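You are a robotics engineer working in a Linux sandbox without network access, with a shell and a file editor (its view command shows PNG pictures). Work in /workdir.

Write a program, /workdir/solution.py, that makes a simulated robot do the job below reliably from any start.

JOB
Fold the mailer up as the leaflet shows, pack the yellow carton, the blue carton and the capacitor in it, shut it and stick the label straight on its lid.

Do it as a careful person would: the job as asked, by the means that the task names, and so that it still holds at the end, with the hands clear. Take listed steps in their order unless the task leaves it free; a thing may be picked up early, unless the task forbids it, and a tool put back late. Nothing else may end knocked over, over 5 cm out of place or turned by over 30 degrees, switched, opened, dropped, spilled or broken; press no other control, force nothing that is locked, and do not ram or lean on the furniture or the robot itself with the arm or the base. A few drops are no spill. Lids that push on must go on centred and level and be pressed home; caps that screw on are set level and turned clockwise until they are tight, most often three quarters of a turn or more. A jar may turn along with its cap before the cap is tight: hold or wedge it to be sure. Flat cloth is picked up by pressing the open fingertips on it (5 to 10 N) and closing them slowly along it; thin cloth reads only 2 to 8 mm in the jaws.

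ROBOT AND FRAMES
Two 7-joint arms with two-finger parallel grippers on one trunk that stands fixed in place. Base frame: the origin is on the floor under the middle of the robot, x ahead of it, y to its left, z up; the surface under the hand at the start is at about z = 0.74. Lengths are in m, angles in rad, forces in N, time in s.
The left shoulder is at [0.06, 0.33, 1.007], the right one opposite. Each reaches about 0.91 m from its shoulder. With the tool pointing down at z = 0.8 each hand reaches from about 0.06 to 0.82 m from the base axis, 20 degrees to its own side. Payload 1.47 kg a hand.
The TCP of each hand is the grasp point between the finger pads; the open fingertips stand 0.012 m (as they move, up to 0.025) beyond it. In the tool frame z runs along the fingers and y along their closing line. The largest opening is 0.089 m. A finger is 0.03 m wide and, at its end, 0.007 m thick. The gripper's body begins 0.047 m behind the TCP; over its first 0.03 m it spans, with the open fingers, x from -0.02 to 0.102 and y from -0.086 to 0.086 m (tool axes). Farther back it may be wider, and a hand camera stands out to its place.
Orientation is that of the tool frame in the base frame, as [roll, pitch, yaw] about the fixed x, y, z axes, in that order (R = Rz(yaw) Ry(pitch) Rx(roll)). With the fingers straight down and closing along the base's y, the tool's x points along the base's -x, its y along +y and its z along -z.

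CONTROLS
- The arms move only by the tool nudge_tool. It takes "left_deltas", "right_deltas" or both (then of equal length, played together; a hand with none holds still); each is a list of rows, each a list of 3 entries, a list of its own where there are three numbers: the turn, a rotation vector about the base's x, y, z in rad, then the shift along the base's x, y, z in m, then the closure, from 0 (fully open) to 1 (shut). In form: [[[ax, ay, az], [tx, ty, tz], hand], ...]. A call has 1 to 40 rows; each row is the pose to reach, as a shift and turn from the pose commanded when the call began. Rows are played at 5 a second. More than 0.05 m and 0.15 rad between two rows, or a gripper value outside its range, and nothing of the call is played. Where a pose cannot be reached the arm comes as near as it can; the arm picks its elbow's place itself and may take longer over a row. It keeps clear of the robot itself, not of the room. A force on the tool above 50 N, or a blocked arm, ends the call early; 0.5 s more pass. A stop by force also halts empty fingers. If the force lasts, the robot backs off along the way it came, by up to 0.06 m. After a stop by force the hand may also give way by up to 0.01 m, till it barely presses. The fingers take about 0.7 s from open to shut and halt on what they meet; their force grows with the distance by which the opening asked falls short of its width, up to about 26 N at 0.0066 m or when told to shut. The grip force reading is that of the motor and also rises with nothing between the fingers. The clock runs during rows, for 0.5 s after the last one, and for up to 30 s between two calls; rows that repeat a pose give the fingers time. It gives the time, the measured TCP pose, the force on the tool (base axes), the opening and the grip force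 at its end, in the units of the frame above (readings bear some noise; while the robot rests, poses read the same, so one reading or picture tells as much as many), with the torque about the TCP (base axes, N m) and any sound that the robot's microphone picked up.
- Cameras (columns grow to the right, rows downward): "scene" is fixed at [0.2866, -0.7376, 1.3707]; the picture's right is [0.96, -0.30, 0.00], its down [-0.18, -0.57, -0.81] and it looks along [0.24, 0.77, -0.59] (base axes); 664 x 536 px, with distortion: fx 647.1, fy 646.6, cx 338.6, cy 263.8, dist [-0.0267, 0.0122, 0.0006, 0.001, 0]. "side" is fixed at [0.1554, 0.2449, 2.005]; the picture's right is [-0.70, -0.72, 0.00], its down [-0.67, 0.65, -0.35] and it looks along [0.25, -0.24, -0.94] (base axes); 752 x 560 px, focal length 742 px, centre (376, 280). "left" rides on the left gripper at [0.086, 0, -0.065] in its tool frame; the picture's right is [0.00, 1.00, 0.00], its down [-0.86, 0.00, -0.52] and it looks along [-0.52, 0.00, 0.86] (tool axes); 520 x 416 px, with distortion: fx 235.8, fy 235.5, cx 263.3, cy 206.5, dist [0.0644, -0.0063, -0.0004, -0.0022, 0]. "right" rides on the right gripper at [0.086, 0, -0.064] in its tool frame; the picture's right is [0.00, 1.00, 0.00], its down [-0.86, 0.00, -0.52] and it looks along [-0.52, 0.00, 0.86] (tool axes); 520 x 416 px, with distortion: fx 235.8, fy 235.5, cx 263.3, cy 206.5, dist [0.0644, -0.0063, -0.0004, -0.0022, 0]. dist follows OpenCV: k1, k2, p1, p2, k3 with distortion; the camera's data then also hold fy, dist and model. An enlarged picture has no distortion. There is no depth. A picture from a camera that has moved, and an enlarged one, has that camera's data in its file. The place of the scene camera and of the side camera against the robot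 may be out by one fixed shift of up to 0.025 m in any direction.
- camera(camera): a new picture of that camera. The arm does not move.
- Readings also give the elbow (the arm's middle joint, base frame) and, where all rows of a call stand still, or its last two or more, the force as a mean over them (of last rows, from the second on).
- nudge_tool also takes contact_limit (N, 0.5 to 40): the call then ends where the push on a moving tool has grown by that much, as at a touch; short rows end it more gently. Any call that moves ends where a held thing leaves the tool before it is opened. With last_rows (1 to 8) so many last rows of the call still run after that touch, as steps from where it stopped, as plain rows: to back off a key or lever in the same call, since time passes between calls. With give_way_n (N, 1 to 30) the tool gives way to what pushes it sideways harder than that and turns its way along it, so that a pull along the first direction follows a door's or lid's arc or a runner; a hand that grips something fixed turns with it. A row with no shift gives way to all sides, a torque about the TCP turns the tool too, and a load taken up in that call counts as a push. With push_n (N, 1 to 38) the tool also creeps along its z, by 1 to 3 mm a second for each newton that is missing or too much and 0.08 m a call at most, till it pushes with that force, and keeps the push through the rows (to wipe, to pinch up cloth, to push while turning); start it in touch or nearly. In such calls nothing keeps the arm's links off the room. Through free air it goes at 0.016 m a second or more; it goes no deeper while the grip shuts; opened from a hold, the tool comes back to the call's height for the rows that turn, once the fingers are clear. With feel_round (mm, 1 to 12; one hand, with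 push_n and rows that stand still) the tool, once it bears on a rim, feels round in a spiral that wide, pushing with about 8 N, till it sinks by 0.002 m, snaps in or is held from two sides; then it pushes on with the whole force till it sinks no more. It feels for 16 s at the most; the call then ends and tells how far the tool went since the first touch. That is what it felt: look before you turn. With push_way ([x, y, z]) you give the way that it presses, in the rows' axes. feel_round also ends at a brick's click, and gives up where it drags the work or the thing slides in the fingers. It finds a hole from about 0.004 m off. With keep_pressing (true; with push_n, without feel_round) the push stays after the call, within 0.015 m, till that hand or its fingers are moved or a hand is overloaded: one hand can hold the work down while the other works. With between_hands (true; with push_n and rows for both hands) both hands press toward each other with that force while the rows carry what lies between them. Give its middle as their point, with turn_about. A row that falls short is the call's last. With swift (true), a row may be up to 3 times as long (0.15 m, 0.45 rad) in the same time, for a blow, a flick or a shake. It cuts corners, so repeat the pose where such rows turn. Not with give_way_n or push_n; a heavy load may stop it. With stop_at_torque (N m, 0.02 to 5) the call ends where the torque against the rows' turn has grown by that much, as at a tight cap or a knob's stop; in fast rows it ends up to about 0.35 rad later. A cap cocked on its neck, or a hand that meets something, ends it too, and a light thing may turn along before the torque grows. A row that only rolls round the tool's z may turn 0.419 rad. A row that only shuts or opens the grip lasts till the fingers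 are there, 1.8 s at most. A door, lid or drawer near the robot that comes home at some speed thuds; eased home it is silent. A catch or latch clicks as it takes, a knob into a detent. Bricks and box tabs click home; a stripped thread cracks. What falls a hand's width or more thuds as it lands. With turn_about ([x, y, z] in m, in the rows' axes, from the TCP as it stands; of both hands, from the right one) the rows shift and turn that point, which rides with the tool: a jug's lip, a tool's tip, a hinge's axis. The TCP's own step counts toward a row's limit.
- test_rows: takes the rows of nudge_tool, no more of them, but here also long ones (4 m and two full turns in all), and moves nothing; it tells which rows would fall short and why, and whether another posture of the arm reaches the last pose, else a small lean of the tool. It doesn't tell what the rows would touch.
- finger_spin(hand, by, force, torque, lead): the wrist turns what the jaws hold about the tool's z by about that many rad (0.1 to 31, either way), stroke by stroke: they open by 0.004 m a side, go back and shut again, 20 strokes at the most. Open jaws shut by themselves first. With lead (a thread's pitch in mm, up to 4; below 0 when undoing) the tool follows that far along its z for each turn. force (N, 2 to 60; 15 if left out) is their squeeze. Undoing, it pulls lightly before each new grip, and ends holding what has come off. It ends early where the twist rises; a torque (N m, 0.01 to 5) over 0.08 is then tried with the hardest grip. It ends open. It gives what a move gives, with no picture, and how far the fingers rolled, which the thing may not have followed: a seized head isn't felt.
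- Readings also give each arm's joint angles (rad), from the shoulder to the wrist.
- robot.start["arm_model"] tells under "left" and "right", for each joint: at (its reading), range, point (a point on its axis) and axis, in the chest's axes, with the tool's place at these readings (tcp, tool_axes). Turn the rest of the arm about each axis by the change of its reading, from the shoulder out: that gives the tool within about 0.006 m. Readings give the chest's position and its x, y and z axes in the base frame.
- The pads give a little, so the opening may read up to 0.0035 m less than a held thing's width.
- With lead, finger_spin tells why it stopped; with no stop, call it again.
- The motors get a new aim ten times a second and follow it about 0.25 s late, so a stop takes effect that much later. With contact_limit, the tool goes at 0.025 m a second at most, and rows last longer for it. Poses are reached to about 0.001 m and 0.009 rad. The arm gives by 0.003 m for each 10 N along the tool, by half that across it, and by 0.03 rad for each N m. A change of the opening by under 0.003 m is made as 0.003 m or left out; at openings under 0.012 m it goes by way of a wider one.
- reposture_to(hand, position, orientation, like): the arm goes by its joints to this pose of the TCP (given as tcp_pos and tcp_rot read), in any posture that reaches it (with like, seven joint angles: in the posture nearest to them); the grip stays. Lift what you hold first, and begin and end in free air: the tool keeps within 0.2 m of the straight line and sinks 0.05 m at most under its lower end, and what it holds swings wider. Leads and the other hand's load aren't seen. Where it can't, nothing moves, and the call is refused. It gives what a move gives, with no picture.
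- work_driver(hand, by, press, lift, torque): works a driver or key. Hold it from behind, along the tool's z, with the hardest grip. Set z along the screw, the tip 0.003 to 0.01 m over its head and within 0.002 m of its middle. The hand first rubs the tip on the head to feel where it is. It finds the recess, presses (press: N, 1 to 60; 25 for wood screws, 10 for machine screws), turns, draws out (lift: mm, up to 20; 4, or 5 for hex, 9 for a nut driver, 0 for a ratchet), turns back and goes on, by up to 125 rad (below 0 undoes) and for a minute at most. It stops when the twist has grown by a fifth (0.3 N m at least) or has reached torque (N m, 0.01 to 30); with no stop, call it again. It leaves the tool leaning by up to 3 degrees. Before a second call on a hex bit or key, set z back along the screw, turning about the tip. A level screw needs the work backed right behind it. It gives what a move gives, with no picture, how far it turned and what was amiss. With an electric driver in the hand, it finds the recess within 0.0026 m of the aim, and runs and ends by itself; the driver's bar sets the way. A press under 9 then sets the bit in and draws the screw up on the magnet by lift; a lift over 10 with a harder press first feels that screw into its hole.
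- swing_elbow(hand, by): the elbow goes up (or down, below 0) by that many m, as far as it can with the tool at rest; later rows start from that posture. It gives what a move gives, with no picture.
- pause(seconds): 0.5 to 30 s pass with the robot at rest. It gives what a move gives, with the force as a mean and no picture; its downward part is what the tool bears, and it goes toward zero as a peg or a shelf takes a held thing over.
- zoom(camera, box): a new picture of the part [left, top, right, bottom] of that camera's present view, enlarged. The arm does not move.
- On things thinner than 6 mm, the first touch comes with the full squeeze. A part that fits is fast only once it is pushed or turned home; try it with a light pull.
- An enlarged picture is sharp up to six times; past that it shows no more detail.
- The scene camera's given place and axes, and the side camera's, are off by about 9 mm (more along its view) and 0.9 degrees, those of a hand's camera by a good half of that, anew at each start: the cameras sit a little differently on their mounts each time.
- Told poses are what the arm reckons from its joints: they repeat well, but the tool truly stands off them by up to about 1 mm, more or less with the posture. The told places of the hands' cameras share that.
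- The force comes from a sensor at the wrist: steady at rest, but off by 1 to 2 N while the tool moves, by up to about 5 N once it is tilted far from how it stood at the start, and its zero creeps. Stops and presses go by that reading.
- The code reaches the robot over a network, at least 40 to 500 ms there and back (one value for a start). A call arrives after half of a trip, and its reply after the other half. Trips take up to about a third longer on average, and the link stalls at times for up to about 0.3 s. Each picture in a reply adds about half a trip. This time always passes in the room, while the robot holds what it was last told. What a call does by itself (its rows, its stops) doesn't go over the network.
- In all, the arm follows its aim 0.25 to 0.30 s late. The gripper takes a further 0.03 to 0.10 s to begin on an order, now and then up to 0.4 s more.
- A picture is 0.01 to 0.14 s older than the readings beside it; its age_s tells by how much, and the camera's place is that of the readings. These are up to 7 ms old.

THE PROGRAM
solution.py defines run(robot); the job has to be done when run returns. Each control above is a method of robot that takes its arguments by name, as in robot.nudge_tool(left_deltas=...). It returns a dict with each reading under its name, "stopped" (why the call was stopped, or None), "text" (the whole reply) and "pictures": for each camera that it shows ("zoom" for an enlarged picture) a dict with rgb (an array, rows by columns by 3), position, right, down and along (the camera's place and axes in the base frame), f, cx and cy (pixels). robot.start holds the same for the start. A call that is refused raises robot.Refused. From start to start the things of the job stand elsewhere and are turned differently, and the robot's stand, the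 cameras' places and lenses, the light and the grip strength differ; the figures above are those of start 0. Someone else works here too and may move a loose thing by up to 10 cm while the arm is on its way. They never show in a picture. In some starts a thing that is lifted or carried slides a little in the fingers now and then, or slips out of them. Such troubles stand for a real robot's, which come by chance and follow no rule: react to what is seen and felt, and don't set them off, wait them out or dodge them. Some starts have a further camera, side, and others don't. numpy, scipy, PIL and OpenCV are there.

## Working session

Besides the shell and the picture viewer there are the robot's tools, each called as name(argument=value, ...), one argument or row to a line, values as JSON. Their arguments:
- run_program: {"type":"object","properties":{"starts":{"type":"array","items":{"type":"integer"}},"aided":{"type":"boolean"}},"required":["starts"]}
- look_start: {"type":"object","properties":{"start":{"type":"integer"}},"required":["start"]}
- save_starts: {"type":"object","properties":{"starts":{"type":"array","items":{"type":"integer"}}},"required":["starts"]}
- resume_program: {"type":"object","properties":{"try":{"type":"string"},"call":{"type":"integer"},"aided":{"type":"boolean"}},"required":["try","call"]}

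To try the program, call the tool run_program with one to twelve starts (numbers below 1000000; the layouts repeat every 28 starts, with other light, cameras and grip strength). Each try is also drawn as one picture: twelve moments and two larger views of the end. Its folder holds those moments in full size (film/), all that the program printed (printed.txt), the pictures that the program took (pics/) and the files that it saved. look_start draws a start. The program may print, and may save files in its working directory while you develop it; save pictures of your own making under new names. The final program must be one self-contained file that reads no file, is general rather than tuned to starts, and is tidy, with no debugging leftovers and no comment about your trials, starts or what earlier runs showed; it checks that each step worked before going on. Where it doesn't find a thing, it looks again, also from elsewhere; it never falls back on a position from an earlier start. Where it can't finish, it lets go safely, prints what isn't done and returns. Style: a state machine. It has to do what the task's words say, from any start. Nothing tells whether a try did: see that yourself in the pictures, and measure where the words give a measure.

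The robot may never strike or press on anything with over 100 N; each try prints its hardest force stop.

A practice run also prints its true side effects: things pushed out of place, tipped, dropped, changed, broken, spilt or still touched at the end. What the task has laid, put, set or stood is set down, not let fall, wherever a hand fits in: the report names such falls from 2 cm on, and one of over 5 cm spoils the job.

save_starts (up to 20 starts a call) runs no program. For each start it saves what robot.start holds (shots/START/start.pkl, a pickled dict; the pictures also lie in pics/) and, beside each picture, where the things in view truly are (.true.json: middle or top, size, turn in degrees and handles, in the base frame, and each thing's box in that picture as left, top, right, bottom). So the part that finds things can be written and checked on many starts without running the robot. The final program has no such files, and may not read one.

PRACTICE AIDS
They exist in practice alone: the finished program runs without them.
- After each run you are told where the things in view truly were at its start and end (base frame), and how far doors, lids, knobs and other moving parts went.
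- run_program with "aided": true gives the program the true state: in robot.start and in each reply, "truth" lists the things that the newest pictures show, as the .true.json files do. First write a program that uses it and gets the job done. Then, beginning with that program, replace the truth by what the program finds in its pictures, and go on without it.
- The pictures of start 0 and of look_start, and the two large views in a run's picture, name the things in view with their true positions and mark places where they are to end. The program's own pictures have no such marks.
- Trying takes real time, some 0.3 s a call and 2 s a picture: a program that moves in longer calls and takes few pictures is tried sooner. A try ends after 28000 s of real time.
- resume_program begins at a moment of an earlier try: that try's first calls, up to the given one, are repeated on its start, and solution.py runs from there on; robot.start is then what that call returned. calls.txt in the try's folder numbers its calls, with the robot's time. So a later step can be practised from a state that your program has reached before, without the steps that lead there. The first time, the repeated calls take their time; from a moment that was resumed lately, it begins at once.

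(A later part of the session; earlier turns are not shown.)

```bash
cd /workdir; sed -n 400,790p dev/job.py
```

```text
        """Measure an item that is believed to lie in the mailer. Gives its corners in the mailer's frame."""
        frame, item = self.mailer.frame, self.items[name]
        if self.arms.aim[hand].at[2] < TABLE_Z + 200:
            self.arms.move({hand: self.arms.aim[hand].moved(self.along(0, -15, 60))})
            self.rise(hand)
        self.view_from({hand: self.eyes.aimed(hand, frame.world((0, -8, 10)), self.along(SIDES[hand] * 8, -5, 0)[:2], 330,
                                              OUTWARD[hand] + frame.yaw, FULL_GAP)})
        views = [self.eyes.shoot(hand, self.mailer.solids()[:1], 70)]
        self.items[name], fit = fit_item(views, name, item, 8)
        if fit.support < 0.3:
            self.search(name, hand)
        return frame.local(self.items[name].solids()[0])

    def pack(self, name, goal):
        """Set an item down between the side walls, where the hand fits in, and push it on to its place."""
        self.release()
        hand, half = 'left', min(ITEMS[name][:2]) / 2
        if self.near_mailer(name, 60):
            self.look_inside(name, hand)
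        if not self.near_mailer(name, 0):
            hand = self.put_in(name, np.clip(goal, -23, 23))
            if abs(goal) > 23:
                self.shift_item(name, hand, goal)
        for _ in range(4):
            corners = self.look_inside(name, hand)
            check(self.near_mailer(name, 0), f'the {name} is not in the mailer')
            leaves_room = abs(goal) < 23 or (np.sign(goal) * corners[:, 0]).min() > abs(goal) - half - 4
            if leaves_room and (np.abs(corners[:, :2]) < ROOM_INSIDE).all():
                return
            self.shift_item(name, hand, goal)
        raise Setback(f'the {name} lies in the way')

    def check_contents(self):
        self.look()
        for state in ('yellow', 'blue', 'capacitor'):
            name = STATES[state][2]
            corners = self.look_inside(name, 'left')
            check((np.abs(corners[:, :2]) < np.add(ROOM_INSIDE, 2)).all(), f'the {name} does not lie well inside', redo=state)

    def near_mailer(self, name, margin):
        return (np.abs(self.mailer.frame.local(self.items[name].frame.origin)[:2]) < np.add((HALF_U, HALF_V), margin)).all()

    # ------------------------------------------------------------ laying out
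    def drag(self, stroke):
        """Press both hands on the blank and draw them along their paths. Gives the number of the last pose reached."""
        arms = self.arms
        self.travel({hand: [within_reach(hand, path[0].moved(UP * 150)), path[0].moved(UP * 25), path[0].moved(UP * 3)]
                     for hand, path in stroke.items()})
        arms.attempt({hand: [pose.moved(UP * 3) for pose in path[:1] * 6 + path] for hand, path in stroke.items()},
                     step=20, dwell=2, push_n=9, push_way=[0, 0, -1])
        last = np.argmin(sum(np.linalg.norm([pose.at - arms.aim[hand].at for pose in path], axis=1) for hand, path in stroke.items()))
        arms.move({hand: [path[last].moved(UP * 14), path[last].moved(UP * 35)] for hand, path in stroke.items()})
        for hand in HANDS:
            arms.resync(hand)
        arms.move({hand: within_reach(hand, path[last].moved(UP * 150)) for hand, path in stroke.items()})
        return last

    def align(self):
        """Clear the items out of the way and drag the blank, with both hands, to the place of work."""
        for _ in range(20):
            frame = self.mailer.frame
            there = np.linalg.norm(frame.origin - self.place.origin) < 9 and abs(wrap(frame.yaw - self.place.yaw)) < 3.5
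            route = self.table.route(frame, frame if there else self.place, list(self.items.values()))
            taken = cells_of(BLANK, route) | cells_of(LOW_WORK, route[-1])
            in_the_way = [name for name, item in self.items.items() if distance_to(taken)[footprint([item])].min() < 12]
            if in_the_way:
                name = in_the_way[0]
                self.set_aside(name, self.fetch(name, False)[0], taken, self.items[name].frame.origin)
                continue
            if there:
                return
            self.mailer = Mailer(Frame(*route[self.drag(self.table.stroke(route))]))
            self.look(slack=12)
        raise Setback('the blank does not come to the place of work')

    # ------------------------------------------------------------ folding
    def lift_by_friction(self):
        """Press a pad against the front edge and raise it, and the base with it, round the back crease."""
        arms, box = self.arms, self.mailer
        depth = 5.0 if box.frame.world(FRONT_EDGE)[0] < self.table.edge - 2 else 0.3
        self.approach('left', [edge_pose(box, 0, -8, 100), edge_pose(box, 0, -8, 8)],
                      [edge_pose(box, 46, 0), ramp_pose(box, 25, 30), ramp_pose(box, 12), ramp_pose(box, 70), ramp_pose(box, 40, 25)])
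        idle, overlap = arms.force('left'), 5.4
        arms.move({'left': [edge_pose(box, 0, v, -depth) for v in (-6, -6, overlap)]}, step=4, dwell=2)
        overlap += np.clip((10.5 - (idle - arms.force('left')) @ box.frame.axes[:, 1]) / 1.8, -3, 5.5)
        arms.move({'left': edge_pose(box, 0, -2, -depth)}, step=4)
        press = [edge_pose(box, 0, v, z - depth) for v, z in [(1, 0), (4, 0)] + [(overlap, z) for z in (0, 0, 0, 1.5, 3, 5, 8)]]
        lift = [edge_pose(box, a, overlap * (1 - 0.6 * sin(a) ** 2), -depth) for a in (*range(6, 47, 5), 46, 46, 37, 29, 22)]
        arms.move({'left': press + lift + [edge_pose(box, 22, -14), ramp_pose(box, 25, 30), ramp_pose(box, 12, 22), ramp_pose(box, 12)]})

    def start_creases(self):
        """Tip the base up while the back wall is pinned. Then pin the base, so that the front wall rises on the finger under it."""
        arms, box = self.arms, self.mailer
        if box.angles['back'] > 10 and box.angles['front'] > 20:
            return
        self.release()
        self.hold, self.working = ('right', 'back'), ['front', 'back']
        self.pin('right', pin_pose(box, 18, 85, AWAY, (28, 0)), 26)
        if box.angles['front'] > 20:
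            tipping = [ramp_pose(box, 18, 0, tipped) for tipped in (0, 10, 20, 30, 42, 42, 42, 30, 15, 0)]
            self.approach('left', [ramp_pose(box, 12, 30).moved(UP * 90), ramp_pose(box, 12, 30)], tipping)
            arms.move({'left': tipping})
        else:
            self.lift_by_friction()
        arms.ease('right')
        pose = base_pin_pose(box)
        arms.move({'right': [arms.aim['right'].moved(UP * 35), *(pose.moved(UP * z) for z in (45, 20, 10, 5, 1.5))]})
        self.hold = 'right', 'base'
        arms.bear('right', 26)
        arms.move({'left': [ramp_pose(box, a) for a in (20, 30, 40, 50, 60, 70, 70, 55, 40)]
                   + [ramp_pose(box, 40, 25), ramp_pose(box, 40, 25).moved(UP * 80)]})
        angles, self.working = self.look({'back': 13, 'front': 25}), ()
        check(angles['back'] > 10 and angles['front'] > 20, 'the walls have not stayed up')

    def raise_lid(self):
        if self.hold != ('right', 'base'):
            self.release()
            self.hold = 'right', 'base'
            self.pin('right', base_pin_pose(self.mailer), 26)
            self.look({'back': self.mailer.angles['back']})
        box, start, self.working = self.mailer, self.mailer.angles['back'], ['back']
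        check(start > 10, 'the lid lies too low to get under', redo='crease')
        up = [lid_pose(box, 'left', a, min(a / 3, 10)) for a in np.linspace(start + 3, 85, 8)]
        down = [lid_pose(box, 'left', a, lid) for a, lid in ((85, 10), (85, 10), (70, 4), (50, 0))]
        self.approach('left', way_behind_lid(box, 'left', max(start - 8, 7.5)), up)
        self.arms.move({'left': up + down + way_behind_lid(box, 'left', 30)[::-1]})
        self.assume({'back': 38})

    def fold_back(self):
        """Card springs back by nearly half, so each fold is taken far over and held there."""
        arms = self.arms
        self.hold_side_panel()
        start = self.look({'back': self.mailer.angles['back']}, facing=True)['back']
        check(start > 25, 'the lid has not stayed up', redo='lid')
        box, top, self.working = self.mailer, 156 + 4 * (start > 60), ['back']
        over = [lid_pose(box, 'left', a, np.clip((a - start) / 5, 0, 10)) for a in np.linspace(start - 5, 132, 11)]
        slide = [back_pose(box, 134, height) for height in (150, 125, 100, 75, 48)]
        self.approach('left', way_behind_lid(box, 'left', max(start - 12, 6)), over + slide)
        arms.move({'left': over + slide + [back_pose(box, a, 48) for a in (140, 146, 151, top)]})
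        arms.wait(8)
        arms.move({'left': [back_pose(box, 145, 48)] + slide[::-1] + over[-1:]
                   + [lid_pose(box, 'left', a, (a - 90) / 8) for a in range(125, 80, -10)] + way_behind_lid(box, 'left', 72)[::-1]})
        check(77 < self.look({'back': 86})['back'] < 105, 'the back wall does not stand upright')

    def fold_front(self):
        arms = self.arms
        self.hold_side_panel()
        box, start, self.working = self.mailer, self.mailer.angles['front'], ['front']
        entry = front_pose(box, max(start - 12, 10)).moved(self.along(0, -25, 5))
        over = [front_pose(box, a) for a in np.linspace(start, 146 + 5 * (start > 60), 12)]
        self.approach('left', [entry.moved(UP * 90), entry], over)
        arms.move({'left': over})
        arms.wait(6)
        arms.move({'left': [front_pose(box, a) for a in range(135, 60, -10)] + [front_pose(box, 65).moved(self.along(0, -10, 100))]})
        self.rest('left')
        self.release()
        check(75 < self.look({'front': 82})['front'] < 105, 'the front wall does not stand upright')

    def swing_flap(self, hand, pose_at, start, top, way_in):
        """Push a flap round from `start` to `top`, hold it there and let it come back."""
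        entry, over = pose_at(start - 27), [pose_at(a) for a in np.linspace(start, top, 11)]
        self.approach(hand, [entry.moved(self.along(*shift)) for shift in way_in] + [entry], over)
        self.arms.move({hand: over})
        self.arms.wait(5)
        self.arms.move({hand: [pose_at(a) for a in np.linspace(top - 15, 60, 6)]
                        + [pose_at(60).moved(self.along(SIDES[hand] * u, v, z)) for u, v, z in ((40, 0, 15), (60, -25, 100))]})

    def fold_ears(self, side):
        s = SIDES[side]
        self.hold_wall(OTHER[side], 'front')
        folded = {f'{side} {end} ear': 85 for end in ('back', 'front')}
        self.working = list(folded)
        for end in ('back', 'front'):
            self.swing_flap(side, lambda a: ear_pose(self.mailer, side, end, a), 0, 148, ((s * 35, 0, 110), (s * 35, 0, 30)))
        angles = self.look(folded)
        check(min(angles[name] for name in folded) > 42, 'an ear has not stayed in')
        self.assume(folded)

    def raise_side(self, side):
        """Tip the mailer to get a finger under the flat side, and bend that up until it stays off the table."""
        arms, s, other, outer = self.arms, SIDES[side], OTHER[side], side + ' outer'
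        self.hold_wall(other, 'front')
        box, self.working = self.mailer, [outer]
        if box.angles[outer] > 20:
            return
        beside = box.frame.pose((s * 245, 0, 11), INWARD[side], (s * 30, -6))
        path = [side_pose(box, side, a, 10) for a in (13, 25, 37, 49, 61, 73, 61, 49, 37, 25)]
        self.approach(side, [beside.moved(UP * 130), beside.moved(UP * 60)], [beside, *path])
        arms.ease(other)
        level = arms.aim[other]
        arms.move({other: level.turned(self.along(0, -s * 8, 0), box.frame.world((-s * HALF_U, 0, 0))), side: beside}, step=15)
        arms.move({side: beside.moved(self.along(-s * 35, 0, 0))})
        arms.move({other: level}, step=5)
        arms.bear(other, 12)
        arms.move({side: path + [path[-1].moved(self.along(s * 45, 0, z)) for z in (0, 110)]})
        check(self.look({outer: 35}, slack=7, facing=True)[outer] > 20, 'the side has not stayed up')
        if np.linalg.norm(self.mailer.frame.origin - box.frame.origin) > 4:
            self.release()

    def roll_side(self, side):
        """Fold the side up and over the ears, and press its tab into the slot."""
        arms, s = self.arms, SIDES[side]
        locked = {f'{side} outer': 90, f'{side} top': 92, f'{side} inner': 88}
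        self.hold_wall(OTHER[side], 'front')
        box, self.working, clicks = self.mailer, list(locked), arms.clicks
        rise = [side_pose(box, side, a, 10) for a in np.linspace(box.angles[side + ' outer'] - 12, 85, 6)]
        rise += [side_pose(box, side, 90, curl) for curl in (20, 35, 50, 65, 75)]
        way_in = [rise[0].moved(self.along(s * 45, 0, z)) for z in (110, 0)]
        if box.angles[OTHER[side] + ' outer'] < 80:
            behind = way_behind_lid(box, side, 68)
            way_in = behind + [lid_pose(box, side, a) for a in (80, 90, 99, 90, 75)] + behind[:0:-1] + way_in
        self.approach(side, way_in, rise + [roll_pose(box, side, -15, 102), straddle_pose(box, side, 60, 89, 11)])
        arms.move({side: rise})
        arms.move({side: roll_pose(box, side, -15, 102)}, dwell=2)
        arms.move({side: [roll_pose(box, side, *step) for step in ((0, 102), (12, 100), (22, 92), (35, 89), (50, 88.5))]}, step=10)
        arms.move({side: [straddle_pose(box, side, 58, 89, 22), straddle_pose(box, side, 60, 89, 11)]}, step=5)
        arms.move({side: [straddle_pose(box, side, 82.6, 82.6, z) for z in (11, 11, 11, 11, 8)]}, step=3, dwell=2)
        arms.move({side: straddle_pose(box, side, 70, 95, 9)}, dwell=2)
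        arms.move({side: straddle_pose(box, side, 70, 95, 76)})
        for force in (14, 26):
            arms.move({side: [straddle_pose(box, side, 81, 81, z) for z in (76, 76, 76, 67)]})
            arms.bear(side, force)
            arms.ease(side)
            if arms.clicks > clicks:
                break
        arms.move({side: [straddle_pose(box, side, 81, 81, 95), straddle_pose(box, side, 120, 120, 160).moved(self.along(0, -30, 0))]})
        self.rest(side)
        self.release()
        self.assume({'front': 89, 'back': 89, f'{side} front ear': 90, f'{side} back ear': 90})
        angles = self.look(locked)
        check(arms.clicks > clicks and angles[f'{side} outer'] > 80, 'the side wall has not locked')
        self.assume(locked)

    def fold_wing(self, side):
        s, wing = SIDES[side], side + ' wing'
        self.place = self.table.farther_out(self.place)
        self.hold_wall(OTHER[side], 'side')
        self.working, before = [wing], self.mailer.frame
        self.swing_flap(side, lambda a: wing_pose(self.mailer, side, a), 0, 163, ((s * 50, 0, 70), (s * 50, 0, 0)))
        check(self.look({wing: 92})[wing] > 65 and abs(wrap(self.mailer.frame.yaw - before.yaw)) < 6, 'the wing has not stayed in')
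        self.assume({wing: 92})

    def fold_tuck(self):
        arms = self.arms
        if self.mailer.angles['tuck'] > 35:
            return
        self.hold_rim()
        box, self.working = self.mailer, ['tuck']
        lid, tuck = box.angles['lid'], box.angles['tuck']
        pose = tuck_pose(box, lid, tuck, 50)
        bend = [tuck_pose(box, -a / 9, a, 0) for a in np.linspace(tuck + 10, 90, 9)]
        self.approach('left', [pose.moved(self.along(-140, 0, 75)), pose.moved(-60 * pose.axes[:, 2]), pose], bend, elbow=-1)
        arms.move({'left': pose.but(gap=0)})
        check(1.2 < arms.gap('left') < 6, 'the fingers are not on the tuck flap')
        arms.move({'left': bend})
        arms.wait(4)
        arms.move({'left': [tuck_pose(box, 0, a, 0) for a in (75, 62, 50)]})
        pose = tuck_pose(box, 0, 50, 40)
        arms.move({'left': pose})
        arms.move({'left': [pose.moved(-50 * pose.axes[:, 2]), pose.moved(-50 * pose.axes[:, 2] + UP * 30)]})
        check(self.look({'tuck': 46})['tuck'] > 28, 'the tuck flap has not stayed bent')

    def reopen(self, way_down):
        """Take the pinched lid back up the way it came, and on until it will stay upright."""
        arms = self.arms
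        passed = np.argmin([np.linalg.norm(pose.at - arms.aim['left'].at) for pose in way_down])
        arms.move({'left': way_down[passed::-1] + [vee_pose(self.mailer, lid, 128, 36) for lid in (0, -10, -10, -10)]})
        arms.move({'left': vee_pose(self.mailer, 5, 80, 40, FULL_GAP)})
        self.assume({'lid': 5, 'tuck': 70})

    def shut_lid(self):
        """Pinch the tuck flap toward the lid, so that it passes inside the front wall as the lid comes down."""
        arms = self.arms
        self.working = ['lid', 'tuck']
        if self.mailer.angles['lid'] < 85:
            self.hold_rim()
            box = self.mailer
            lid, tuck = np.clip(box.angles['lid'], 0, 55), box.angles['tuck']
            entry = vee_pose(box, lid, tuck - 14, 40, FULL_GAP)
            bend = [vee_pose(box, lid + 6 * k ** 0.5, tuck + (110 - tuck) * k, 40, FULL_GAP) for k in np.linspace(0.1, 1, 6)]
            down = [vee_pose(box, a, np.interp(a, [20, 50, 70], [128, 124, 112]), np.interp(a, [10, 30, 70], [36, 31, 25]))
                    for a in np.linspace(lid + 15, 70, 8)]
            self.approach('left', [entry.moved(self.along(-140, 0, 55)), entry.moved(UP * 55), entry], bend + down, elbow=-1)
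            arms.move({'left': bend})
            arms.move({'left': [vee_pose(box, lid + 8, 120, 38, 70), vee_pose(box, lid + 10, 128, 36)]}, dwell=2)
            self.assume({'lid': 20, 'tuck': 70})
            if arms.move({'left': down}, contact_limit=16):
                self.reopen(down)
                raise Setback('the lid has jammed', redo='right wing')
            arms.move({'left': [shutting_pose(box, 72, 72, 45), shutting_pose(box, 74, 74)]}, step=12, dwell=2)
            arms.ease('right')
            arms.move({'right': arms.aim['right'].moved(self.along(20, -30, 20))})
            self.release()
            arms.move({'left': [shutting_pose(box, lid, 80) for lid in (80, 86, 93, 98)]}, step=12, dwell=4, contact_limit=20)
            arms.move({'left': arms.aim['left'].moved(UP * 120)})
        self.assume({'lid': 88, 'tuck': 88})
        check(self.look({'lid': 90})['lid'] > 85, 'the lid has not stayed shut')

    # ------------------------------------------------------------ the label
    def peeling(self, pitch):
        """The way in to the label, the pose under it, the pinch and the way up, with the fingers at this pitch."""
        feeder, depth = self.label.frame, max(11.5 * sin(pitch) / cos(pitch), 10)
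        gap = max((depth + 9) / cos(pitch), 30)
        under = label_pose(feeder, pitch, -30, -depth, gap)
        return ([label_pose(feeder, 70, -70, 120, gap), under.moved(-55 * under.axes[:, 2])], [under],
                [label_pose(feeder, pitch, PINCH, 2, g) for g in (gap, 12, 0)],
                [label_pose(feeder, pitch, PINCH + v, z, 0) for v, z in ((1, 10), (3, 25), (0, 60), (0, 110))])

    def laying(self):
        return [label_pose(self.label_place(), LABEL_PITCH, PINCH + v, z, 0) for v, z in ((0, 85), (0, 5), (-55, 20), (-100, 150))]

    def find_posture(self, spin, ways):
        """Try the right arm's postures in turn. Gives the number of the first of these ways that one of them allows."""
        for elbow in (0, 1, -1):
            self.arms.reposture('right', self.resting('right', spin), elbow)
            for k, way in enumerate(ways):
                if not self.arms.misses('right', way):
                    return k
        raise OutOfReach('no posture of the arm reaches the label\'s places')

    def peel_label(self):
        """Raise the end that overhangs the feeder with the lower finger, pinch it and lift the label off."""
        arms = self.arms
        self.look_at_label()
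        self.rest(*HANDS)
        spin, choices = self.label.frame.yaw + 180, [self.peeling(pitch) for pitch in (LABEL_PITCH, 33, 45, 53, 60)]
        try:
            choice = self.find_posture(spin, [sum(parts, []) + self.laying() for parts in choices])
        except OutOfReach:
            choice = self.find_posture(spin, [sum(parts, []) for parts in choices])
        way_in, under, pinch, way_up = choices[choice]
        arms.move({'right': way_in})
        arms.move({'right': under}, step=15)
        arms.move({'right': pinch}, step=3, dwell=3)
        check(0.12 < arms.gap('right') < 3.5, 'the label is not between the fingers')
        arms.move({'right': way_up[:-1]}, carrying=True, step=4)
        arms.move({'right': way_up[-1]}, carrying=True, step=20)

    def label_place(self):
        return Frame(*self.mailer.frame.world((LABEL_U, 0, 0))[:2], self.mailer.frame.yaw, TABLE_Z + WALL + CARD)

    def look_at_lid(self, raised):
        """How far the label lies off its place on the lid: across, along and in its turn."""
        place = self.label_place()
        self.view_from({'left': self.eyes.aimed('left', place.origin, (0, 0), 250, OUTWARD['left'] + place.yaw)})
        fit = fit_laid_label(self.eyes.shoot('left', Item(place, self.label.size).solids(), 70), place, raised)
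        check(fit.support > 0.5, 'the label is not to be seen on the lid', redo='peel')
        return fit.values[:3]

    def stick_label(self):
        """Lay the label on the lid, see that it lies straight, and hold it down while the pinching hand lets go."""
        arms, aim = self.arms, self.label_place()

        def lay(v, z, gap=0):
            return label_pose(aim, LABEL_PITCH, PINCH + v, z, gap)

        if arms.misses('right', self.laying()):
            self.find_posture(aim.yaw + 180, [self.laying()])
        for last in (False, False, True):
            arms.move({'right': lay(0, 85)}, carrying=True, step=24)
            arms.move({'right': [lay(0, 60), lay(0, 9)]}, carrying=True, step=6)
            u, v, askew = self.look_at_lid(raised=10)
            if last or np.hypot(u, v) < 3.5 and abs(askew) < 2.5:
                break
            arms.move({'right': lay(0, 60)}, carrying=True, step=6)
            aim = Frame(*aim.world((-u, -v, 0))[:2], aim.yaw - askew, aim.origin[2])
        self.pin('left', self.label_place().pose((0, 20, 1), OUTWARD['left']), 8)
        arms.move({'right': lay(-2, 8.5, 10)}, dwell=3)
        arms.move({'right': lay(-30, 9.5, 10)}, step=3)
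        arms.move({'right': [lay(-50, 24, 10), lay(-100, 150, 10)]}, step=20, leeway=40)
        self.back_out('left')
        arms.reposture('right', self.resting('right', aim.yaw + OUTWARD['right']))

    def smooth_label(self):
        """Dab the label down, from the end that sticks already to the other."""
        place = self.label_place()
        dabs = [place.pose((u, v, z), OUTWARD['left']) for v in (27, 13, 0, -13, -27) for u in (-10, 10) for z in (7, 0, -6, -6, -6, 7)]
        self.approach('left', [dabs[0].moved(UP * 100)], dabs[:1])
        self.arms.move({'left': dabs})
        self.back_out('left')
        check(self.look({'lid': 90})['lid'] > 85, 'the lid has come open')
        u, v, askew = self.look_at_lid(raised=0)
        self.rest(*HANDS)
        if np.hypot(u, v) > 10 or abs(askew) > 6:
            print(f'The label sticks {np.hypot(u, v):.0f} mm and {abs(askew):.0f} degrees off its place.')


def run(robot):
    Job(robot).run()
```

```bash
cd /workdir; cat dev/folds.py; cat dev/l.sh
```

```text
# ---------------------------------------------------------------- hand poses for folding
# Spins in the mailer's frame: the hand's camera toward the robot, away from it, on the hand's own side or on the other.
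FACING, AWAY = {'left': -90.0, 'right': 270.0}, 90.0
OUTWARD = {'left': 180.0, 'right': 0.0}
INWARD = {'left': 0.0, 'right': 180.0}
# The label's place on the lid, where along it the fingertips pinch it, and how steeply they point when they lay it.
LABEL_U, PINCH, LABEL_PITCH = 20.0, -22.0, 22.0
FINGERTIP = [(x, y, 0) for x in (-15, 15) for y in (-6.5, 6.5)]


def touching(box, panel, flat, spin, lean, points=FINGERTIP, centre=(0, 0, 0)):
    """The pose with the foremost of these points of the shut fingers on a panel's outer face."""
    inward = box.frame.axes @ box.inward(panel)
    pose = box.frame.pose(box.place(panel, [*flat, 0.0]), spin, lean, 0, centre)
    return pose.moved(-inward * ((np.array(points) - centre) @ pose.axes.T @ inward).max())


def off_table(pose):
    """The pose, raised if need be until the shut fingertips are as high above the table as the card is thick."""
    lowest = pose.at[2] + ((FINGERTIP - pose.point) @ pose.axes[2]).min()
    return pose.moved(UP * lack(lowest, TABLE_Z + CARD))


def pin_pose(box, u, v, spin, lean):
    """Shut fingers whose lowest corner stands on the flat card."""
    return off_table(box.frame.pose((u, v, 0), spin, lean))


def base_pin_pose(box):
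    return pin_pose(box, 42, -5, OUTWARD['right'], (15, -4))


def rim_pose(box):
    """The right hand's shut fingers on the front wall's top edge."""
    return box.frame.pose((62, -52.5, 61), FACING['right'], (16, -18), 0, (-8, -6.5, 0))


def edge_pose(box, angle, overlap, lift=0.0):
    """The left hand's near pad against the front edge, which it raises round the back crease."""
    reach = 2 * HALF_V + WALL - overlap
    return box.frame.pose((FRONT_EDGE[0], HALF_V - reach * cos(angle), reach * sin(angle) + lift),
                          INWARD['left'], (0, -4), FULL_GAP, (0, FULL_GAP / 2, 0))


def ramp_pose(box, angle, back_off=0.0, tipped=0.0):
    """The same pad as a ramp under the front wall, the base tipped up by that much. Close to the chest it leans less."""
    reach, lean = 2 * HALF_V + back_off, np.interp(box.frame.origin[0], [420, 480], [31, 45])
    at = -42, HALF_V - reach * cos(tipped) - 42 * cos(angle + tipped), reach * sin(tipped) + 42 * sin(angle + tipped)
    return box.frame.pose(at, INWARD['left'], (0, -lean), FULL_GAP, (0, FULL_GAP / 2, 0))


def behind_lid(box, hand, panel, flat, lean):
    """Shut fingers, camera uppermost, on the outside of the back wall, the lid or the tuck flap.

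    Where the arm would be stretched, the hand swings round its fingertips toward the robot.
    """
    y = -SIDES[hand]

    def swung(by):
        return off_table(touching(box, panel, np.add(flat, (0, abs(by) / 2)), INWARD[hand] + by,
                                  yaw_matrix(by)[:2, :2] @ lean, FINGERTIP + [(15, 9 * y, -22)], (15, 6.5 * y, 0)))

    pose = swung(0).about((0, 0, 0))
    return swung(y * min(0.5 * overreach(hand, pose.at, pose.axes[:, 2]), 35))


def lid_pose(box, hand, back, lid=0.0, out=0.0):
    """A finger that reaches in from the side behind the tuck flap, and so turns the back wall."""
    s, w = SIDES[hand], np.clip((back - 90) / 35, 0, 1)
    return behind_lid(box.folded({'back': back, 'lid': lid, 'tuck': 2}), hand, 'tuck',
                      (s * (55 - 25 * w + out), HALF_V + 175), (s * (45 - 30 * w), 10 * w - 5))


def way_behind_lid(box, hand, back):
    beside = lid_pose(box, hand, back, out=45)
    return [within_reach(hand, beside.moved(box.frame.axes @ (SIDES[hand] * 45, 0, 85))), beside, lid_pose(box, hand, back)]


def back_pose(box, back, height):
    """The left hand on the outside of the back wall or the lid, at this distance from the back crease."""
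    w = np.clip((height - 50) / 125, 0, 1)
    panel = 'back' if height < WALL else 'lid' if height < WALL + LID else 'tuck'
    return behind_lid(box.folded({'back': back, 'lid': 10 * w, 'tuck': 2 * w}), 'left', panel,
                      (-30, HALF_V + height), (-15 * w, 14 - 9 * w))


def front_pose(box, angle):
    return touching(box.folded({'front': angle}), 'front', (30, -HALF_V - 44), FACING['left'], (-10, -15), centre=(-15, 0, 0))


def wall_pose(box, hand, wall):
    """Open fingers on both sides of the front wall, or of the side wall next to the hand."""
    s = SIDES[hand]
    if wall == 'side':
        return box.frame.pose((s * 82.5, -19, 41), FACING[hand], (0, -21), 34)
    at = box.folded({'front': 88}).place('front', (s * 45, -HALF_V - 34, CARD / 2))
    return box.frame.pose(at, OUTWARD[hand], (s * 20, -2), 40)


def ear_pose(box, side, end, angle):
    """Shut fingers low on an ear. At the back the hand leans far out, to pass the lid's wing."""
    s, name = SIDES[side], f'{side} {end} ear'
    if end == 'back':
        lean = s * np.interp(angle, [50, 100, 150], [43, 27, 15]), np.interp(angle, [0, 60, 150], [0, -12, -17])
        flat = s * (EAR_U + np.interp(angle, [45, 90], [41, 34])), HALF_V + 12
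    else:
        lean = s * np.interp(angle, [0, 100, 150], [20, 22, 15]), 0
        flat = s * (EAR_U + 34), -HALF_V - 11
    return off_table(touching(box.folded({name: angle}), name, flat, FACING[side] - 18 * s * (end == 'back'), lean))


def side_pose(box, side, outer, curl):
    """Shut fingers on the inner wall's back, with the side raised by `outer` and curled over by `curl`.

    As the wall curls, the hand rights itself and turns, ready to straddle it.
    """
    s, reach, w = SIDES[side], np.interp(outer, [35, 65], [52, 44]), np.interp(curl, [20, 75], [1, 0])
    box = box.folded({side + ' outer': outer, side + ' top': curl / 2, side + ' inner': curl / 2})
    return touching(box, side + ' inner', (s * (151.4 + reach), 0), FACING[side] - 90 * s * w, (s * 30 * w, -6), centre=(8 * w, 0, 0))


def straddle_pose(box, side, inside, outside, z):
    """Fingers astride a side wall, their pads at these distances from the mailer's middle."""
    return box.frame.pose((SIDES[side] * (inside + outside) / 2, 0, z), FACING[side], (0, -6), outside - inside)


def roll_pose(box, side, dip, outside):
    """Astride the side wall, the inner finger on the inner wall, which hangs by `dip` below the level."""
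    return straddle_pose(box, side, 79.3 - 44 * cos(dip) - 1.5 * sin(dip), outside, 62.1 - 44 * sin(dip) + 1.5 * cos(dip))


def wing_pose(box, side, angle):
    s, name = SIDES[side], side + ' wing'
    lean = s * np.interp(angle, [45, 100, 160], [35, 28, 20]), np.interp(angle, [20, 100, 160], [0, -15, -28])
    box = box.folded({name: angle, 'lid': box.angles['lid'] + np.interp(angle, [0, 90, 160], [6, 0, -8])})
    return touching(box, name, (s * (WING_U + 33), 145.4), FACING[side], lean)


def tuck_pose(box, lid, tuck, gap):
    """The left hand's fingers on both sides of the tuck flap."""
    at = box.folded({'lid': lid, 'tuck': tuck}).place('tuck', (-30, 235.2, CARD / 2))
    return box.frame.pose(at, OUTWARD['left'], (0, 1 - lid - tuck), gap)


def vee_pose(box, lid, tuck, reach, gap=None):
    """The left hand's near fingertip on the tuck flap, `reach` from its crease, and the far one on the lid."""
    box = box.folded({'lid': lid, 'tuck': tuck})
    near = box.place('tuck', (-38, 210.2 + reach, 0)) + [0, 7 * (lid + tuck < 91), 0]
    lean = max(0.0, lid + tuck / 2 - 90)
    across, normal = np.array([0, cos(lean), sin(lean)]), box.inward('lid')
    if gap is None:
        gap = min(FULL_GAP, (box.place('lid', (-38, 110.4, 0)) - near) @ normal / (across @ normal))
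    return box.frame.pose(near + across * gap / 2 - 2 * UP, OUTWARD['left'], (0, -lean), gap)


def shutting_pose(box, lid, reach, gap=FULL_GAP):
    """The left hand's far fingertip on the lid, `reach` from its crease."""
    at = box.folded({'lid': lid}).place('lid', (-38, 110.4 + reach, 0))
    return box.frame.pose(at - [0, gap / 2, 2], OUTWARD['left'], (0, 0), gap)


def label_pose(frame, pitch, v, z, gap):
    """The right hand's fingers one above the other, pointing along a label at this frame; v and z are the lower tip's."""
    return frame.pose((0, v + sin(pitch) * gap / 2, z + cos(pitch) * gap / 2), 180, (0, pitch - 90), gap)
#!/bin/bash
# l.sh [-v] [run-prefix] : logs of the last run_program call (-v: with every move); FROM=regex, TO=regex limit the range
cd /workdir; V='^  \. '; [ "$1" = -v ] && { V='^zzz'; shift; }
E=\$; [ -n "$TO" ] && E="/$TO/"; p=${1:-$(ls runs | tail -1 | cut -d_ -f1)}
for d in runs/$p $( [ -d runs/$p ] || echo runs/$p* ); do [ -d $d ] || continue; echo "### $d"; sed -n "/${FROM:-.}/,$E p" $d/log.txt 2>/dev/null | grep -av "$V" | grep -av "${X:-^zzz}" | sed -E "${JJ:+s/zzz//;#}s/ J\[[-0-9,]*\]//g" | cut -c1-${W:-230} | tail -n ${N:-200}; done; date +%T
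```

```bash
cd /workdir; cat dev/harness.py; cat dev/build.py
```

```text
# ================================================================ development harness (not part of the final program)
import pickle, time, os, sys, traceback
from PIL import Image
LOG = open('log.txt', 'w')
def fmt(x):
    if isinstance(x, np.ndarray): return '[' + ','.join('%.1f' % v for v in x.ravel()).replace('.0', '') + ']'
    return '%.2f' % x if isinstance(x, (float, np.floating)) else str(x)
def log(*a): print(*map(fmt, a), file=LOG, flush=True)
_print = print
def print(*a, **k):
    if k: return _print(*a, **k)
    log('!!', *a); _print(*[str(x)[:110] for x in a])
NAMES = {'front wall': 'front', 'back wall': 'back', 'tuck flap': 'tuck', 'outer wall': 'outer', 'wall top': 'top', 'inner wall': 'inner', 'lid wing': 'wing'}
def true_name(n):
    n = n[7:]
    for k, v in NAMES.items(): n = n.replace(k, v)
    return n
def short(n): return n.replace('left ', 'L').replace('right ', 'R').replace('front ear', 'fe').replace('back ear', 'be').replace('front', 'F').replace('back', 'B').replace('outer', 'out').replace('inner', 'in').replace('wing', 'w')
class Proxy:
    def __init__(s, robot): s._r = robot; s.calls = 0; s.T = {}; s.fresh = {}; s.time = 0; s.shots = []; s.take(robot.start)
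    def take(s, z):
        s.time = z.get('time', s.time); s.fresh = {t['name']: t for t in z.get('truth', [])}; s.T.update(s.fresh)
    def __getattr__(s, k):
        f = getattr(s._r, k)
        if k in ('start', 'Refused'): return f
        def g(**kw):
            s.calls += 1; z = s.last = f(**kw); s.take(z); return z
        return g
G = {}
def true_frame(n):
    t = G['r'].T.get(n)
    return t and Frame(1000 * t['centre'][0], 1000 * t['centre'][1], t['yaw'])
def true_angles(T): return {true_name(n): t['now'] for n, t in T.items() if 'now' in t}
def off(F, n, m=360):
    t = true_frame(n)
    return np.r_[t.local(F.origin)[:2], (F.yaw - t.yaw + m / 2) % m - m / 2] if t else ''
def dump(tag, obj):
    G['n'] = G.get('n', 0) + 1
    pickle.dump(obj, open('d%04d_%s.pkl' % (G['r'].calls, tag), 'wb'))
_shoot = Eyes.shoot
def shoot(self, hand, solids=None, margin=30.0):
    r = G['r']; zoom = r._r.zoom; got = {}
    v = _shoot(self, hand, solids, margin)
    return v
_init = View.__init__
def vinit(self, shot, hand, poses, error):
    self.raw = ({k: shot[k] for k in ('position', 'right', 'down', 'along', 'f', 'cx', 'cy')}, cv2.imencode('.jpg', shot['rgb'], [1, 97])[1], hand, {h: vars(p) for h, p in poses.items()})
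    _init(self, shot, hand, poses, error)
View.__init__ = vinit
def raw(views): return [(*v.raw, v.error) for v in views]
_fm = fit_mailer
def fit_mailer(views, mailer, slack, creases=()):
    t0 = time.process_time(); seen, fit = _fm(views, mailer, slack, creases); T = G['r'].T; A = true_angles(T)
    dump('mailer', dict(views=raw(views), frame=frame_values(mailer.frame), angles=mailer.angles, slack=slack, creases=creases, T=T))
    show = [n for n in creases if creases[n] > 5 or abs(seen.angles[n] - A.get(n, seen.angles[n])) > 5]
    log('  look', G['r'].calls, ''.join(v.hand[0] for v in views), 'sup', fit.support, 'err', off(seen.frame, 'mailer'), *['%s=%.0f/%.0f' % (short(n), seen.angles[n], A.get(n, np.nan)) for n in show], 'moved', np.r_[mailer.frame.local(seen.frame.origin)[:2], wrap(seen.frame.yaw - mailer.frame.yaw)])
    return seen, fit
_fi = fit_item
def fit_item(views, name, item, slack):
    seen, fit = _fi(views, name, item, slack)
    dump('item', dict(views=raw(views), name=name, frame=frame_values(item.frame) + [item.frame.origin[2]], size=item.size, slack=slack, T=G['r'].T))
    log('  item', G['r'].calls, name[:4], 'sup', fit.support, 'err', off(seen.frame, name, 90 if name[0] == 'b' else 180))
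    return seen, fit
_fl = fit_laid_label
def fit_laid_label(view, place, raised):
    fit = _fl(view, place, raised); t = true_frame('label')
    dump('laid', dict(views=raw([view]), frame=frame_values(place) + [place.origin[2]], raised=raised, T=G['r'].T))
    log('  laid', G['r'].calls, 'sup', fit.support, fit.values, 'true', np.r_[place.local(t.origin)[:2], wrap(t.yaw - place.yaw)] if t else '')
    return fit
_cal = calibrate
def calibrate(views, mailer):
    b, E, fit = _cal(views, mailer); dump('survey', dict(views=raw(views), T=G['r'].T)); log('  cal sup', fit.support, 'err', off(b.frame, 'mailer'), *E.values())
    return b, E, fit
_att = Arms.attempt
def attempt(self, paths, *a, **k):
    out = _att(self, paths, *a, **k); r = self.reply; job = G['job']
    F = job.mailer.frame if job.mailer else job.place
    notes = [l[:170] for l in r['text'].split('\n') if 'heard' in l]
    where = [f.name for f in traceback.extract_stack() if f.name not in ('attempt', 'move', 'run', 'enter', 'enter2', '<module>', 'travel', 'approach', '<lambda>')][-1]
    line = [G['r'].calls, 't%.0f' % r['time'], where]
    for h in HANDS:
        if h in paths or h in self.bearing:
            line += [h[0], F.local(self.measured(h).about(self.aim[h].point).at), self.force(h) @ F.axes, 'g%.1f' % self.gap(h), 'J' + fmt(np.round(np.degrees(r[h + '_joint angles'])))]
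    A = true_angles(G['r'].fresh); last = G.setdefault('A', {})
    ch = {n: v for n, v in A.items() if abs(v - last.get(n, 0)) >= 2}; last.update(ch)
    line += ['|'] + ['%s=%.0f' % (short(n), v) for n, v in ch.items()]
    if 'mailer' in G['r'].fresh:
        e = -off(F, 'mailer')
        if np.abs(e).max() > 1.5: line += ['M', e]
    if 'label' in G['r'].fresh and 'label' in where:
        t = G['r'].fresh['label']; line += ['LAB', F.local(1000 * np.array(t['centre'])), 'yaw%.0f' % (t['yaw'] - F.yaw), 'tilt', t.get('tilt')]
    bad = out[0] or any('short' in n for n in notes)
    log('  *' if bad else '  .', *line, (out[0] or '').replace('out of reach, approached as far as the arm can','').replace('; the commanded pose is now the measured one','')[:150], *notes)
    return out
Arms.attempt = attempt
_rp = Arms.reposture
def reposture(self, hand, pose, elbow=0):
    q0 = self.reply[hand + '_joint angles']; t0 = G['r'].time; _rp(self, hand, pose, elbow)
    log('  . repo', G['r'].calls, hand[0], elbow, np.round(np.degrees(q0)), np.round(np.degrees(self.reply[hand + '_joint angles'])), '%.1fs' % (G['r'].time - t0))
Arms.reposture = reposture
_ms = Arms.misses
def misses(self, hand, poses):
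    n = _ms(self, hand, poses); t = G['r'].last['text']
    where = [f.name for f in traceback.extract_stack() if f.name not in ('misses', 'approach')][-1]
    if n or 'every' not in t: log('  reach', G['r'].calls, where, n, t.replace('\n', ' ').replace('(1 is at the shoulder)', '').replace('would fall short', '')[:200])
    return n
Arms.misses = misses
def pack_state(job):
    P = lambda p: vars(p)
    FV = lambda f: [*frame_values(f), f.origin[2]]
    return dict(aim={h: P(p) for h, p in job.arms.aim.items()}, bearing=job.arms.bearing, reply={k: v for k, v in job.arms.reply.items() if k != 'pictures'},
                eyes=(job.eyes.errors, job.eyes.mounts), place=FV(job.place), mailer=job.mailer and (FV(job.mailer.frame), job.mailer.angles), table=job.table and vars(job.table),
                label=job.label and (FV(job.label.frame), job.label.size), items={n: (FV(i.frame), i.size) for n, i in job.items.items()}, hold=job.hold, calls=G['r'].calls, T=G['r'].T,
                extra={k: v for k, v in vars(job).items() if isinstance(v, (bool, int, float, str, set, list))})
def unpack_state(S, robot):
    job = Job.__new__(Job); job.robot = robot; job.working = (); job.unsure = False; vars(job).update(S['extra'])
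    a = job.arms = Arms.__new__(Arms); a.robot = robot; a.reply = S['reply']; a.bearing = S['bearing']; a.clicks = 0; a.aim = {h: Pose(**p) for h, p in S['aim'].items()}
    e = job.eyes = Eyes.__new__(Eyes); e.robot = robot; e.arms = a; e.errors, e.mounts = S['eyes']
    job.place = Frame(*S['place']); job.mailer = S['mailer'] and Mailer(Frame(*S['mailer'][0]), S['mailer'][1]); job.hold = S['hold']
    job.table = None
    if S['table']: job.table = Table.__new__(Table); vars(job.table).update(S['table'])
    job.label = S['label'] and Item(Frame(*S['label'][0]), S['label'][1]); job.items = {n: Item(Frame(*f), z) for n, (f, z) in S['items'].items()}
    robot.calls = S['calls']; robot.T = {**S['T'], **robot.T}
    return job
class Halt(BaseException): pass
_enter = Job.enter
def enter2(self, state):
    pickle.dump(pack_state(self), open('state_%s_%d.pkl' % (state.replace(' ', '_'), G['r'].calls), 'wb'))
    log('==', state, 'call', G['r'].calls, 't%.0f' % G['r'].time, 'real%.0f' % (time.time() - G['t0']), 'J', *[np.round(np.degrees(self.arms.reply[h + '_joint angles'])) for h in HANDS], *(['place', np.array(frame_values(self.place)), 'edge', self.table.edge] if state == 'align' else []))
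    if state == STOP: raise Halt
    _enter(self, state)
Job.enter = enter2
_wd = Job.withdraw
def withdraw(self):
    G['fails'] = G.get('fails', 0) + 1
    if G['fails'] > MAXFAIL: raise Halt
    _wd(self)
Job.withdraw = withdraw
def run(robot):
    r = G['r'] = Proxy(robot); G['t0'] = time.time()
    job = G['job'] = unpack_state(pickle.loads(RESUME), r) if RESUME else Job(r)
    try: job.run(FIRST)
    except Halt: pass
    except Exception: log(traceback.format_exc()); _print(traceback.format_exc()[-500:])
    log('== end call', r.calls, 't%.0f' % r.time, 'real%.0f' % (time.time() - G['t0']))
#!/usr/bin/env python3
"""build.py [final] [stop=STATE] [fails=N] [resume=path/state_NAME_CALL.pkl] -> solution.py"""
import sys,os,base64,zlib
os.chdir('/workdir'); o=dict(a.split('=',1) if '=' in a else (a,1) for a in sys.argv[1:])
s=''.join(open('dev/%s.py'%f).read() for f in ('motion','model','vision','plan','folds','job'))
if 'final' not in o:
    first,blob='survey','None'
    if 'resume' in o:
        first=o.get('first') or ' '.join(os.path.basename(o['resume'])[:-4].split('_')[1:-1])
        blob='__import__("zlib").decompress(__import__("base64").b64decode(%r))'%base64.b64encode(zlib.compress(open(o['resume'],'rb').read())).decode()
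    s+=open('dev/harness.py').read()+'\nSTOP=%r; MAXFAIL=%d; FIRST=%r\nRESUME=%s\n'%(o.get('stop'),int(o.get('fails',0)),first,blob)
    if 'patch' in o: s+=open(o['patch']).read()
open('solution.py','w').write(s); compile(s,'solution.py','exec'); print(len(s.split('\n')),'lines')
```

```bash
cd /workdir; FROM='== capacitor' N=60 W=260 dev/l.sh -v 073_start48
```

```text
### runs/073_start48
  . 408 t859 rest r [236.5,-76.4,259.9] [-1.2,-0.2,-0.5] g0.0 | 
  . repo 409 r 0 [93,-40,-50,128,-30,82,-122] [29,-23,-1,130,-0,73,-150] 2.1s
  reach 410 fetch 6 right hand : row 3, 4, 5, 6, 7, 8 (row 3: the arm would meet the other arm; short by 0.018 m and 0.017 rad; another posture of the arm reaches the last pose)
  . 411 t862 rest r [236.6,-75.8,260.2] [-1.3,-0.4,-0.6] g0.0 | 
  . repo 412 r -1 [29,-23,-1,130,-0,73,-150] [-29,-35,45,129,25,79,-173] 1.9s
  reach 413 fetch 5 right hand : row 3, 4, 5, 6, 7 (row 3: the arm would meet the other arm; short by 0.021 m and 0.017 rad; another posture of the arm reaches the last pose)
  . 414 t865 rest r [236.9,-76,260] [-1.4,-0.3,-0.6] g0.0 | 
  . repo 415 r 1 [-28,-34,44,128,23,78,-171] [93,-40,-50,128,-30,82,-122] 3.2s
  * 416 t872 fetch r [-139.8,-40.8,243.7] [15.5,-2.3,1.1] g45.6 | right hand : row 14 (row 14: the arm would meet the other arm; short by 0.019 m and 0.017 rad)
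  * 417 t873 fetch r [-140,-41,243.6] [15.5,-2,0.7] g45.6 | right hand : row 1 (row 1: the arm would meet the other arm; short by 0.022 m and 0.017 rad)
  * 418 t873 fetch r [-140,-41,243.6] [15.2,-1.8,1.1] g45.6 | right hand : row 1 (row 1: the arm would meet the other arm; short by 0.021 m and 0.017 rad)
  * 419 t874 fetch r [-140,-41,243.6] [15.6,-1.9,1] g45.6 | right hand : row 1 (row 1: the arm would meet the other arm; short by 0.021 m and 0.017 rad)
  * 420 t875 fetch r [-140,-41,243.7] [15.2,-1.8,0.8] g45.6 | right hand : row 1 (row 1: the arm would meet the other arm; short by 0.021 m and 0.017 rad)
  * 421 t876 fetch r [-140,-41,243.6] [15.2,-2,0.9] g45.6 | right hand : row 1 (row 1: the arm would meet the other arm; short by 0.021 m and 0.017 rad)
  * 422 t877 fetch r [-140,-41,243.6] [15.3,-1.9,1] g45.6 | right hand : row 1 (row 1: the arm would meet the other arm; short by 0.021 m and 0.017 rad)
  * 423 t877 fetch r [-140,-41,243.6] [15.5,-1.9,1] g45.6 | right hand : row 1 (row 1: the arm would meet the other arm; short by 0.021 m and 0.017 rad)
  * 424 t878 fetch r [-140,-41,243.6] [15.7,-1.9,0.9] g45.6 | right hand : row 1 (row 1: the arm would meet the other arm; short by 0.021 m and 0.017 rad)
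  * 425 t879 fetch r [-140,-41,243.6] [15.6,-1.8,0.9] g45.6 | right hand : row 1 (row 1: the arm would meet the other arm; short by 0.021 m and 0.017 rad)
  * 426 t880 fetch r [-140,-41.1,243.6] [15.3,-2.2,1] g45.6 | right hand : row 1 (row 1: the arm would meet the other arm; short by 0.021 m and 0.017 rad)
  * 427 t881 fetch r [-140,-41,243.6] [15.5,-2.2,1] g45.6 | right hand : row 1 (row 1: the arm would meet the other arm; short by 0.021 m and 0.017 rad)
  * 428 t882 fetch r [-140,-41.1,243.6] [15.5,-2.1,0.8] g45.6 | right hand : row 1 (row 1: the arm would meet the other arm; short by 0.021 m and 0.017 rad)
  * 429 t882 fetch r [-140,-41.1,243.6] [15.4,-2,0.8] g45.6 | right hand : row 1 (row 1: the arm would meet the other arm; short by 0.021 m and 0.017 rad)
  * 430 t883 fetch r [-140,-41,243.6] [15.4,-2.2,0.8] g45.6 | right hand : row 1 (row 1: the arm would meet the other arm; short by 0.021 m and 0.017 rad)
  * 431 t884 fetch r [-140,-41.1,243.6] [15.6,-1.7,0.8] g45.6 | right hand : row 1 (row 1: the arm would meet the other arm; short by 0.021 m and 0.017 rad)
!! capacitor: right hand out of reach, approached as far as the arm can: row 1 (row 1: the arm would meet the other arm; short by 0.021 m and 0.017 rad)
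  . 432 t885 rest l [-228,-113.3,259.2] [-16.6,2.6,-1.4] g0.0 | 
  . 433 t888 rest r [234.5,-79.7,259.7] [-1.4,-0.2,-0.7] g0.0 | 
== capacitor call 433 t888 real1392 J [8,-31,-2,136,-1,75,96] [97,-39,-51,127,-31,85,-120]
  . 434 t892 view_from l [-98,-41,258.9] [-0.4,1.3,0.5] g0.0 r [102.1,-26,258.8] [-1.2,-0.5,-0.6] g0.0 | 
  look 436 lr sup 1.00 err [-0.6,0.2,0.2] moved [0.2,0,-0.1]
  . 437 t895 fetch l [-221.8,-113.9,260.5] [0.2,0.8,0.4] g0.0 | 
  . 438 t896 rest r [233.2,-78.2,259.6] [-1.2,-0.2,-0.6] g0.0 | 
  . repo 439 r 1 [40,-25,-8,132,-6,70,124] [93,-40,-50,128,-30,82,-122] 5.6s
  reach 440 fetch 5 right hand : row 3, 4, 5, 6, 7 (row 3: the arm would meet the other arm; short by 0.021 m and 0.017 rad; another posture of the arm reaches the last pose)
  . 441 t903 rest r [236.2,-76.4,259.4] [-1.1,-0.3,-0.8] g0.0 | 
  . repo 442 r 0 [93,-40,-50,128,-30,81,-122] [29,-23,-1,130,-0,73,-150] 2.4s
  reach 443 fetch 6 right hand : row 3, 4, 5, 6, 7, 8 (row 3: the arm would meet the other arm; short by 0.018 m and 0.017 rad; another posture of the arm reaches the last pose)
  . 444 t906 rest r [236.8,-76.1,260] [-1,-0.3,-0.7] g0.0 | 
  . repo 445 r -1 [29,-22,-1,129,-0,73,-149] [-29,-35,45,128,24,79,-173] 2.0s
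  reach 446 fetch 5 right hand : row 3, 4, 5, 6, 7 (row 3: the arm would meet the other arm; short by 0.019 m and 0.017 rad; another posture of the arm reaches the last pose)
  . 447 t909 rest r [236.8,-76.2,259.8] [-1.2,-0.1,-0.5] g0.0 | 
  . repo 448 r 1 [-28,-34,44,129,23,78,-171] [93,-40,-50,128,-30,82,-122] 3.2s
  * 449 t916 fetch r [-140.2,-40.1,244.8] [15.5,-2.4,1.7] g45.6 | right hand : row 14 (row 14: the arm would meet the other arm; short by 0.019 m and 0.017 rad)
  * 450 t917 fetch r [-141.3,-40.4,244.5] [16.5,-2.1,1.9] g45.6 | right hand : row 1 (row 1: the arm would meet the other arm; short by 0.021 m and 0.017 rad)
  * 451 t918 fetch r [-141.7,-40.3,244.5] [16.3,-2.1,1.9] g45.6 | right hand : row 1 (row 1: the arm would meet the other arm; short by 0.021 m and 0.035 rad)
  * 452 t918 fetch r [-141.7,-40.3,244.5] [16.6,-2.3,1.8] g45.6 | right hand : row 1 (row 1: the arm would meet the other arm; short by 0.021 m and 0.035 rad)
  * 453 t919 fetch r [-141.7,-40.3,244.5] [16.3,-2.5,1.7] g45.6 | right hand : row 1 (row 1: the arm would meet the other arm; short by 0.021 m and 0.035 rad)
  * 454 t920 fetch r [-141.7,-40.3,244.5] [16.3,-2,1.5] g45.6 | right hand : row 1 (row 1: the arm would meet the other arm; short by 0.021 m and 0.035 rad)
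  * 455 t921 fetch r [-141.7,-40.3,244.5] [16.4,-1.8,1.7] g45.6 | right hand : row 1 (row 1: the arm would meet the other arm; short by 0.021 m and 0.035 rad)
  * 456 t922 fetch r [-141.7,-40.3,244.4] [16,-2.3,1.9] g45.6 | right hand : row 1 (row 1: the arm would meet the other arm; short by 0.021 m and 0.035 rad)
  * 457 t922 fetch r [-141.7,-40.2,244.5] [16.3,-2.3,2] g45.6 | right hand : row 1 (row 1: the arm would meet the other arm; short by 0.021 m and 0.035 rad)
  * 458 t923 fetch r [-141.7,-40.2,244.5] [16.4,-2.2,1.7] g45.6 | right hand : row 1 (row 1: the arm would meet the other arm; short by 0.021 m and 0.035 rad)
  * 459 t924 fetch r [-141.7,-40.2,244.4] [16.1,-2.2,2] g45.6 | right hand : row 1 (row 1: the arm would meet the other arm; short by 0.021 m and 0.035 rad)
  * 460 t925 fetch r [-141.7,-40.2,244.5] [16,-2.2,2] g45.6 | right hand : row 1 (row 1: the arm would meet the other arm; short by 0.021 m and 0.035 rad)
  * 461 t926 fetch r [-141.7,-40.2,244.4] [16.3,-2.1,2] g45.6 | right hand : row 1 (row 1: the arm would meet the other arm; short by 0.021 m and 0.035 rad)
  * 462 t926 fetch r [-141.7,-40.2,244.4] [16.2,-2.1,2] g45.6 | right hand : row 1 (row 1: the arm would meet the other arm; short by 0.021 m and 0.035 rad)
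  * 463 t927 fetch r [-141.7,-40.2,244.4] [16.4,-2.1,2.1] g45.6 | right hand : row 1 (row 1: the arm would meet the other arm; short by 0.021 m and 0.035 rad)
  * 464 t928 fetch r [-141.7,-40.2,244.4] [16.5,-1.8,1.7] g45.6 | right hand : row 1 (row 1: the arm would meet the other arm; short by 0.021 m and 0.035 rad)
!! capacitor: right hand out of reach, approached as far as the arm can: row 1 (row 1: the arm would meet the other arm; short by 0.021 m and 0.035 rad)
== end call 464 t928 real1444
18:51:26
```

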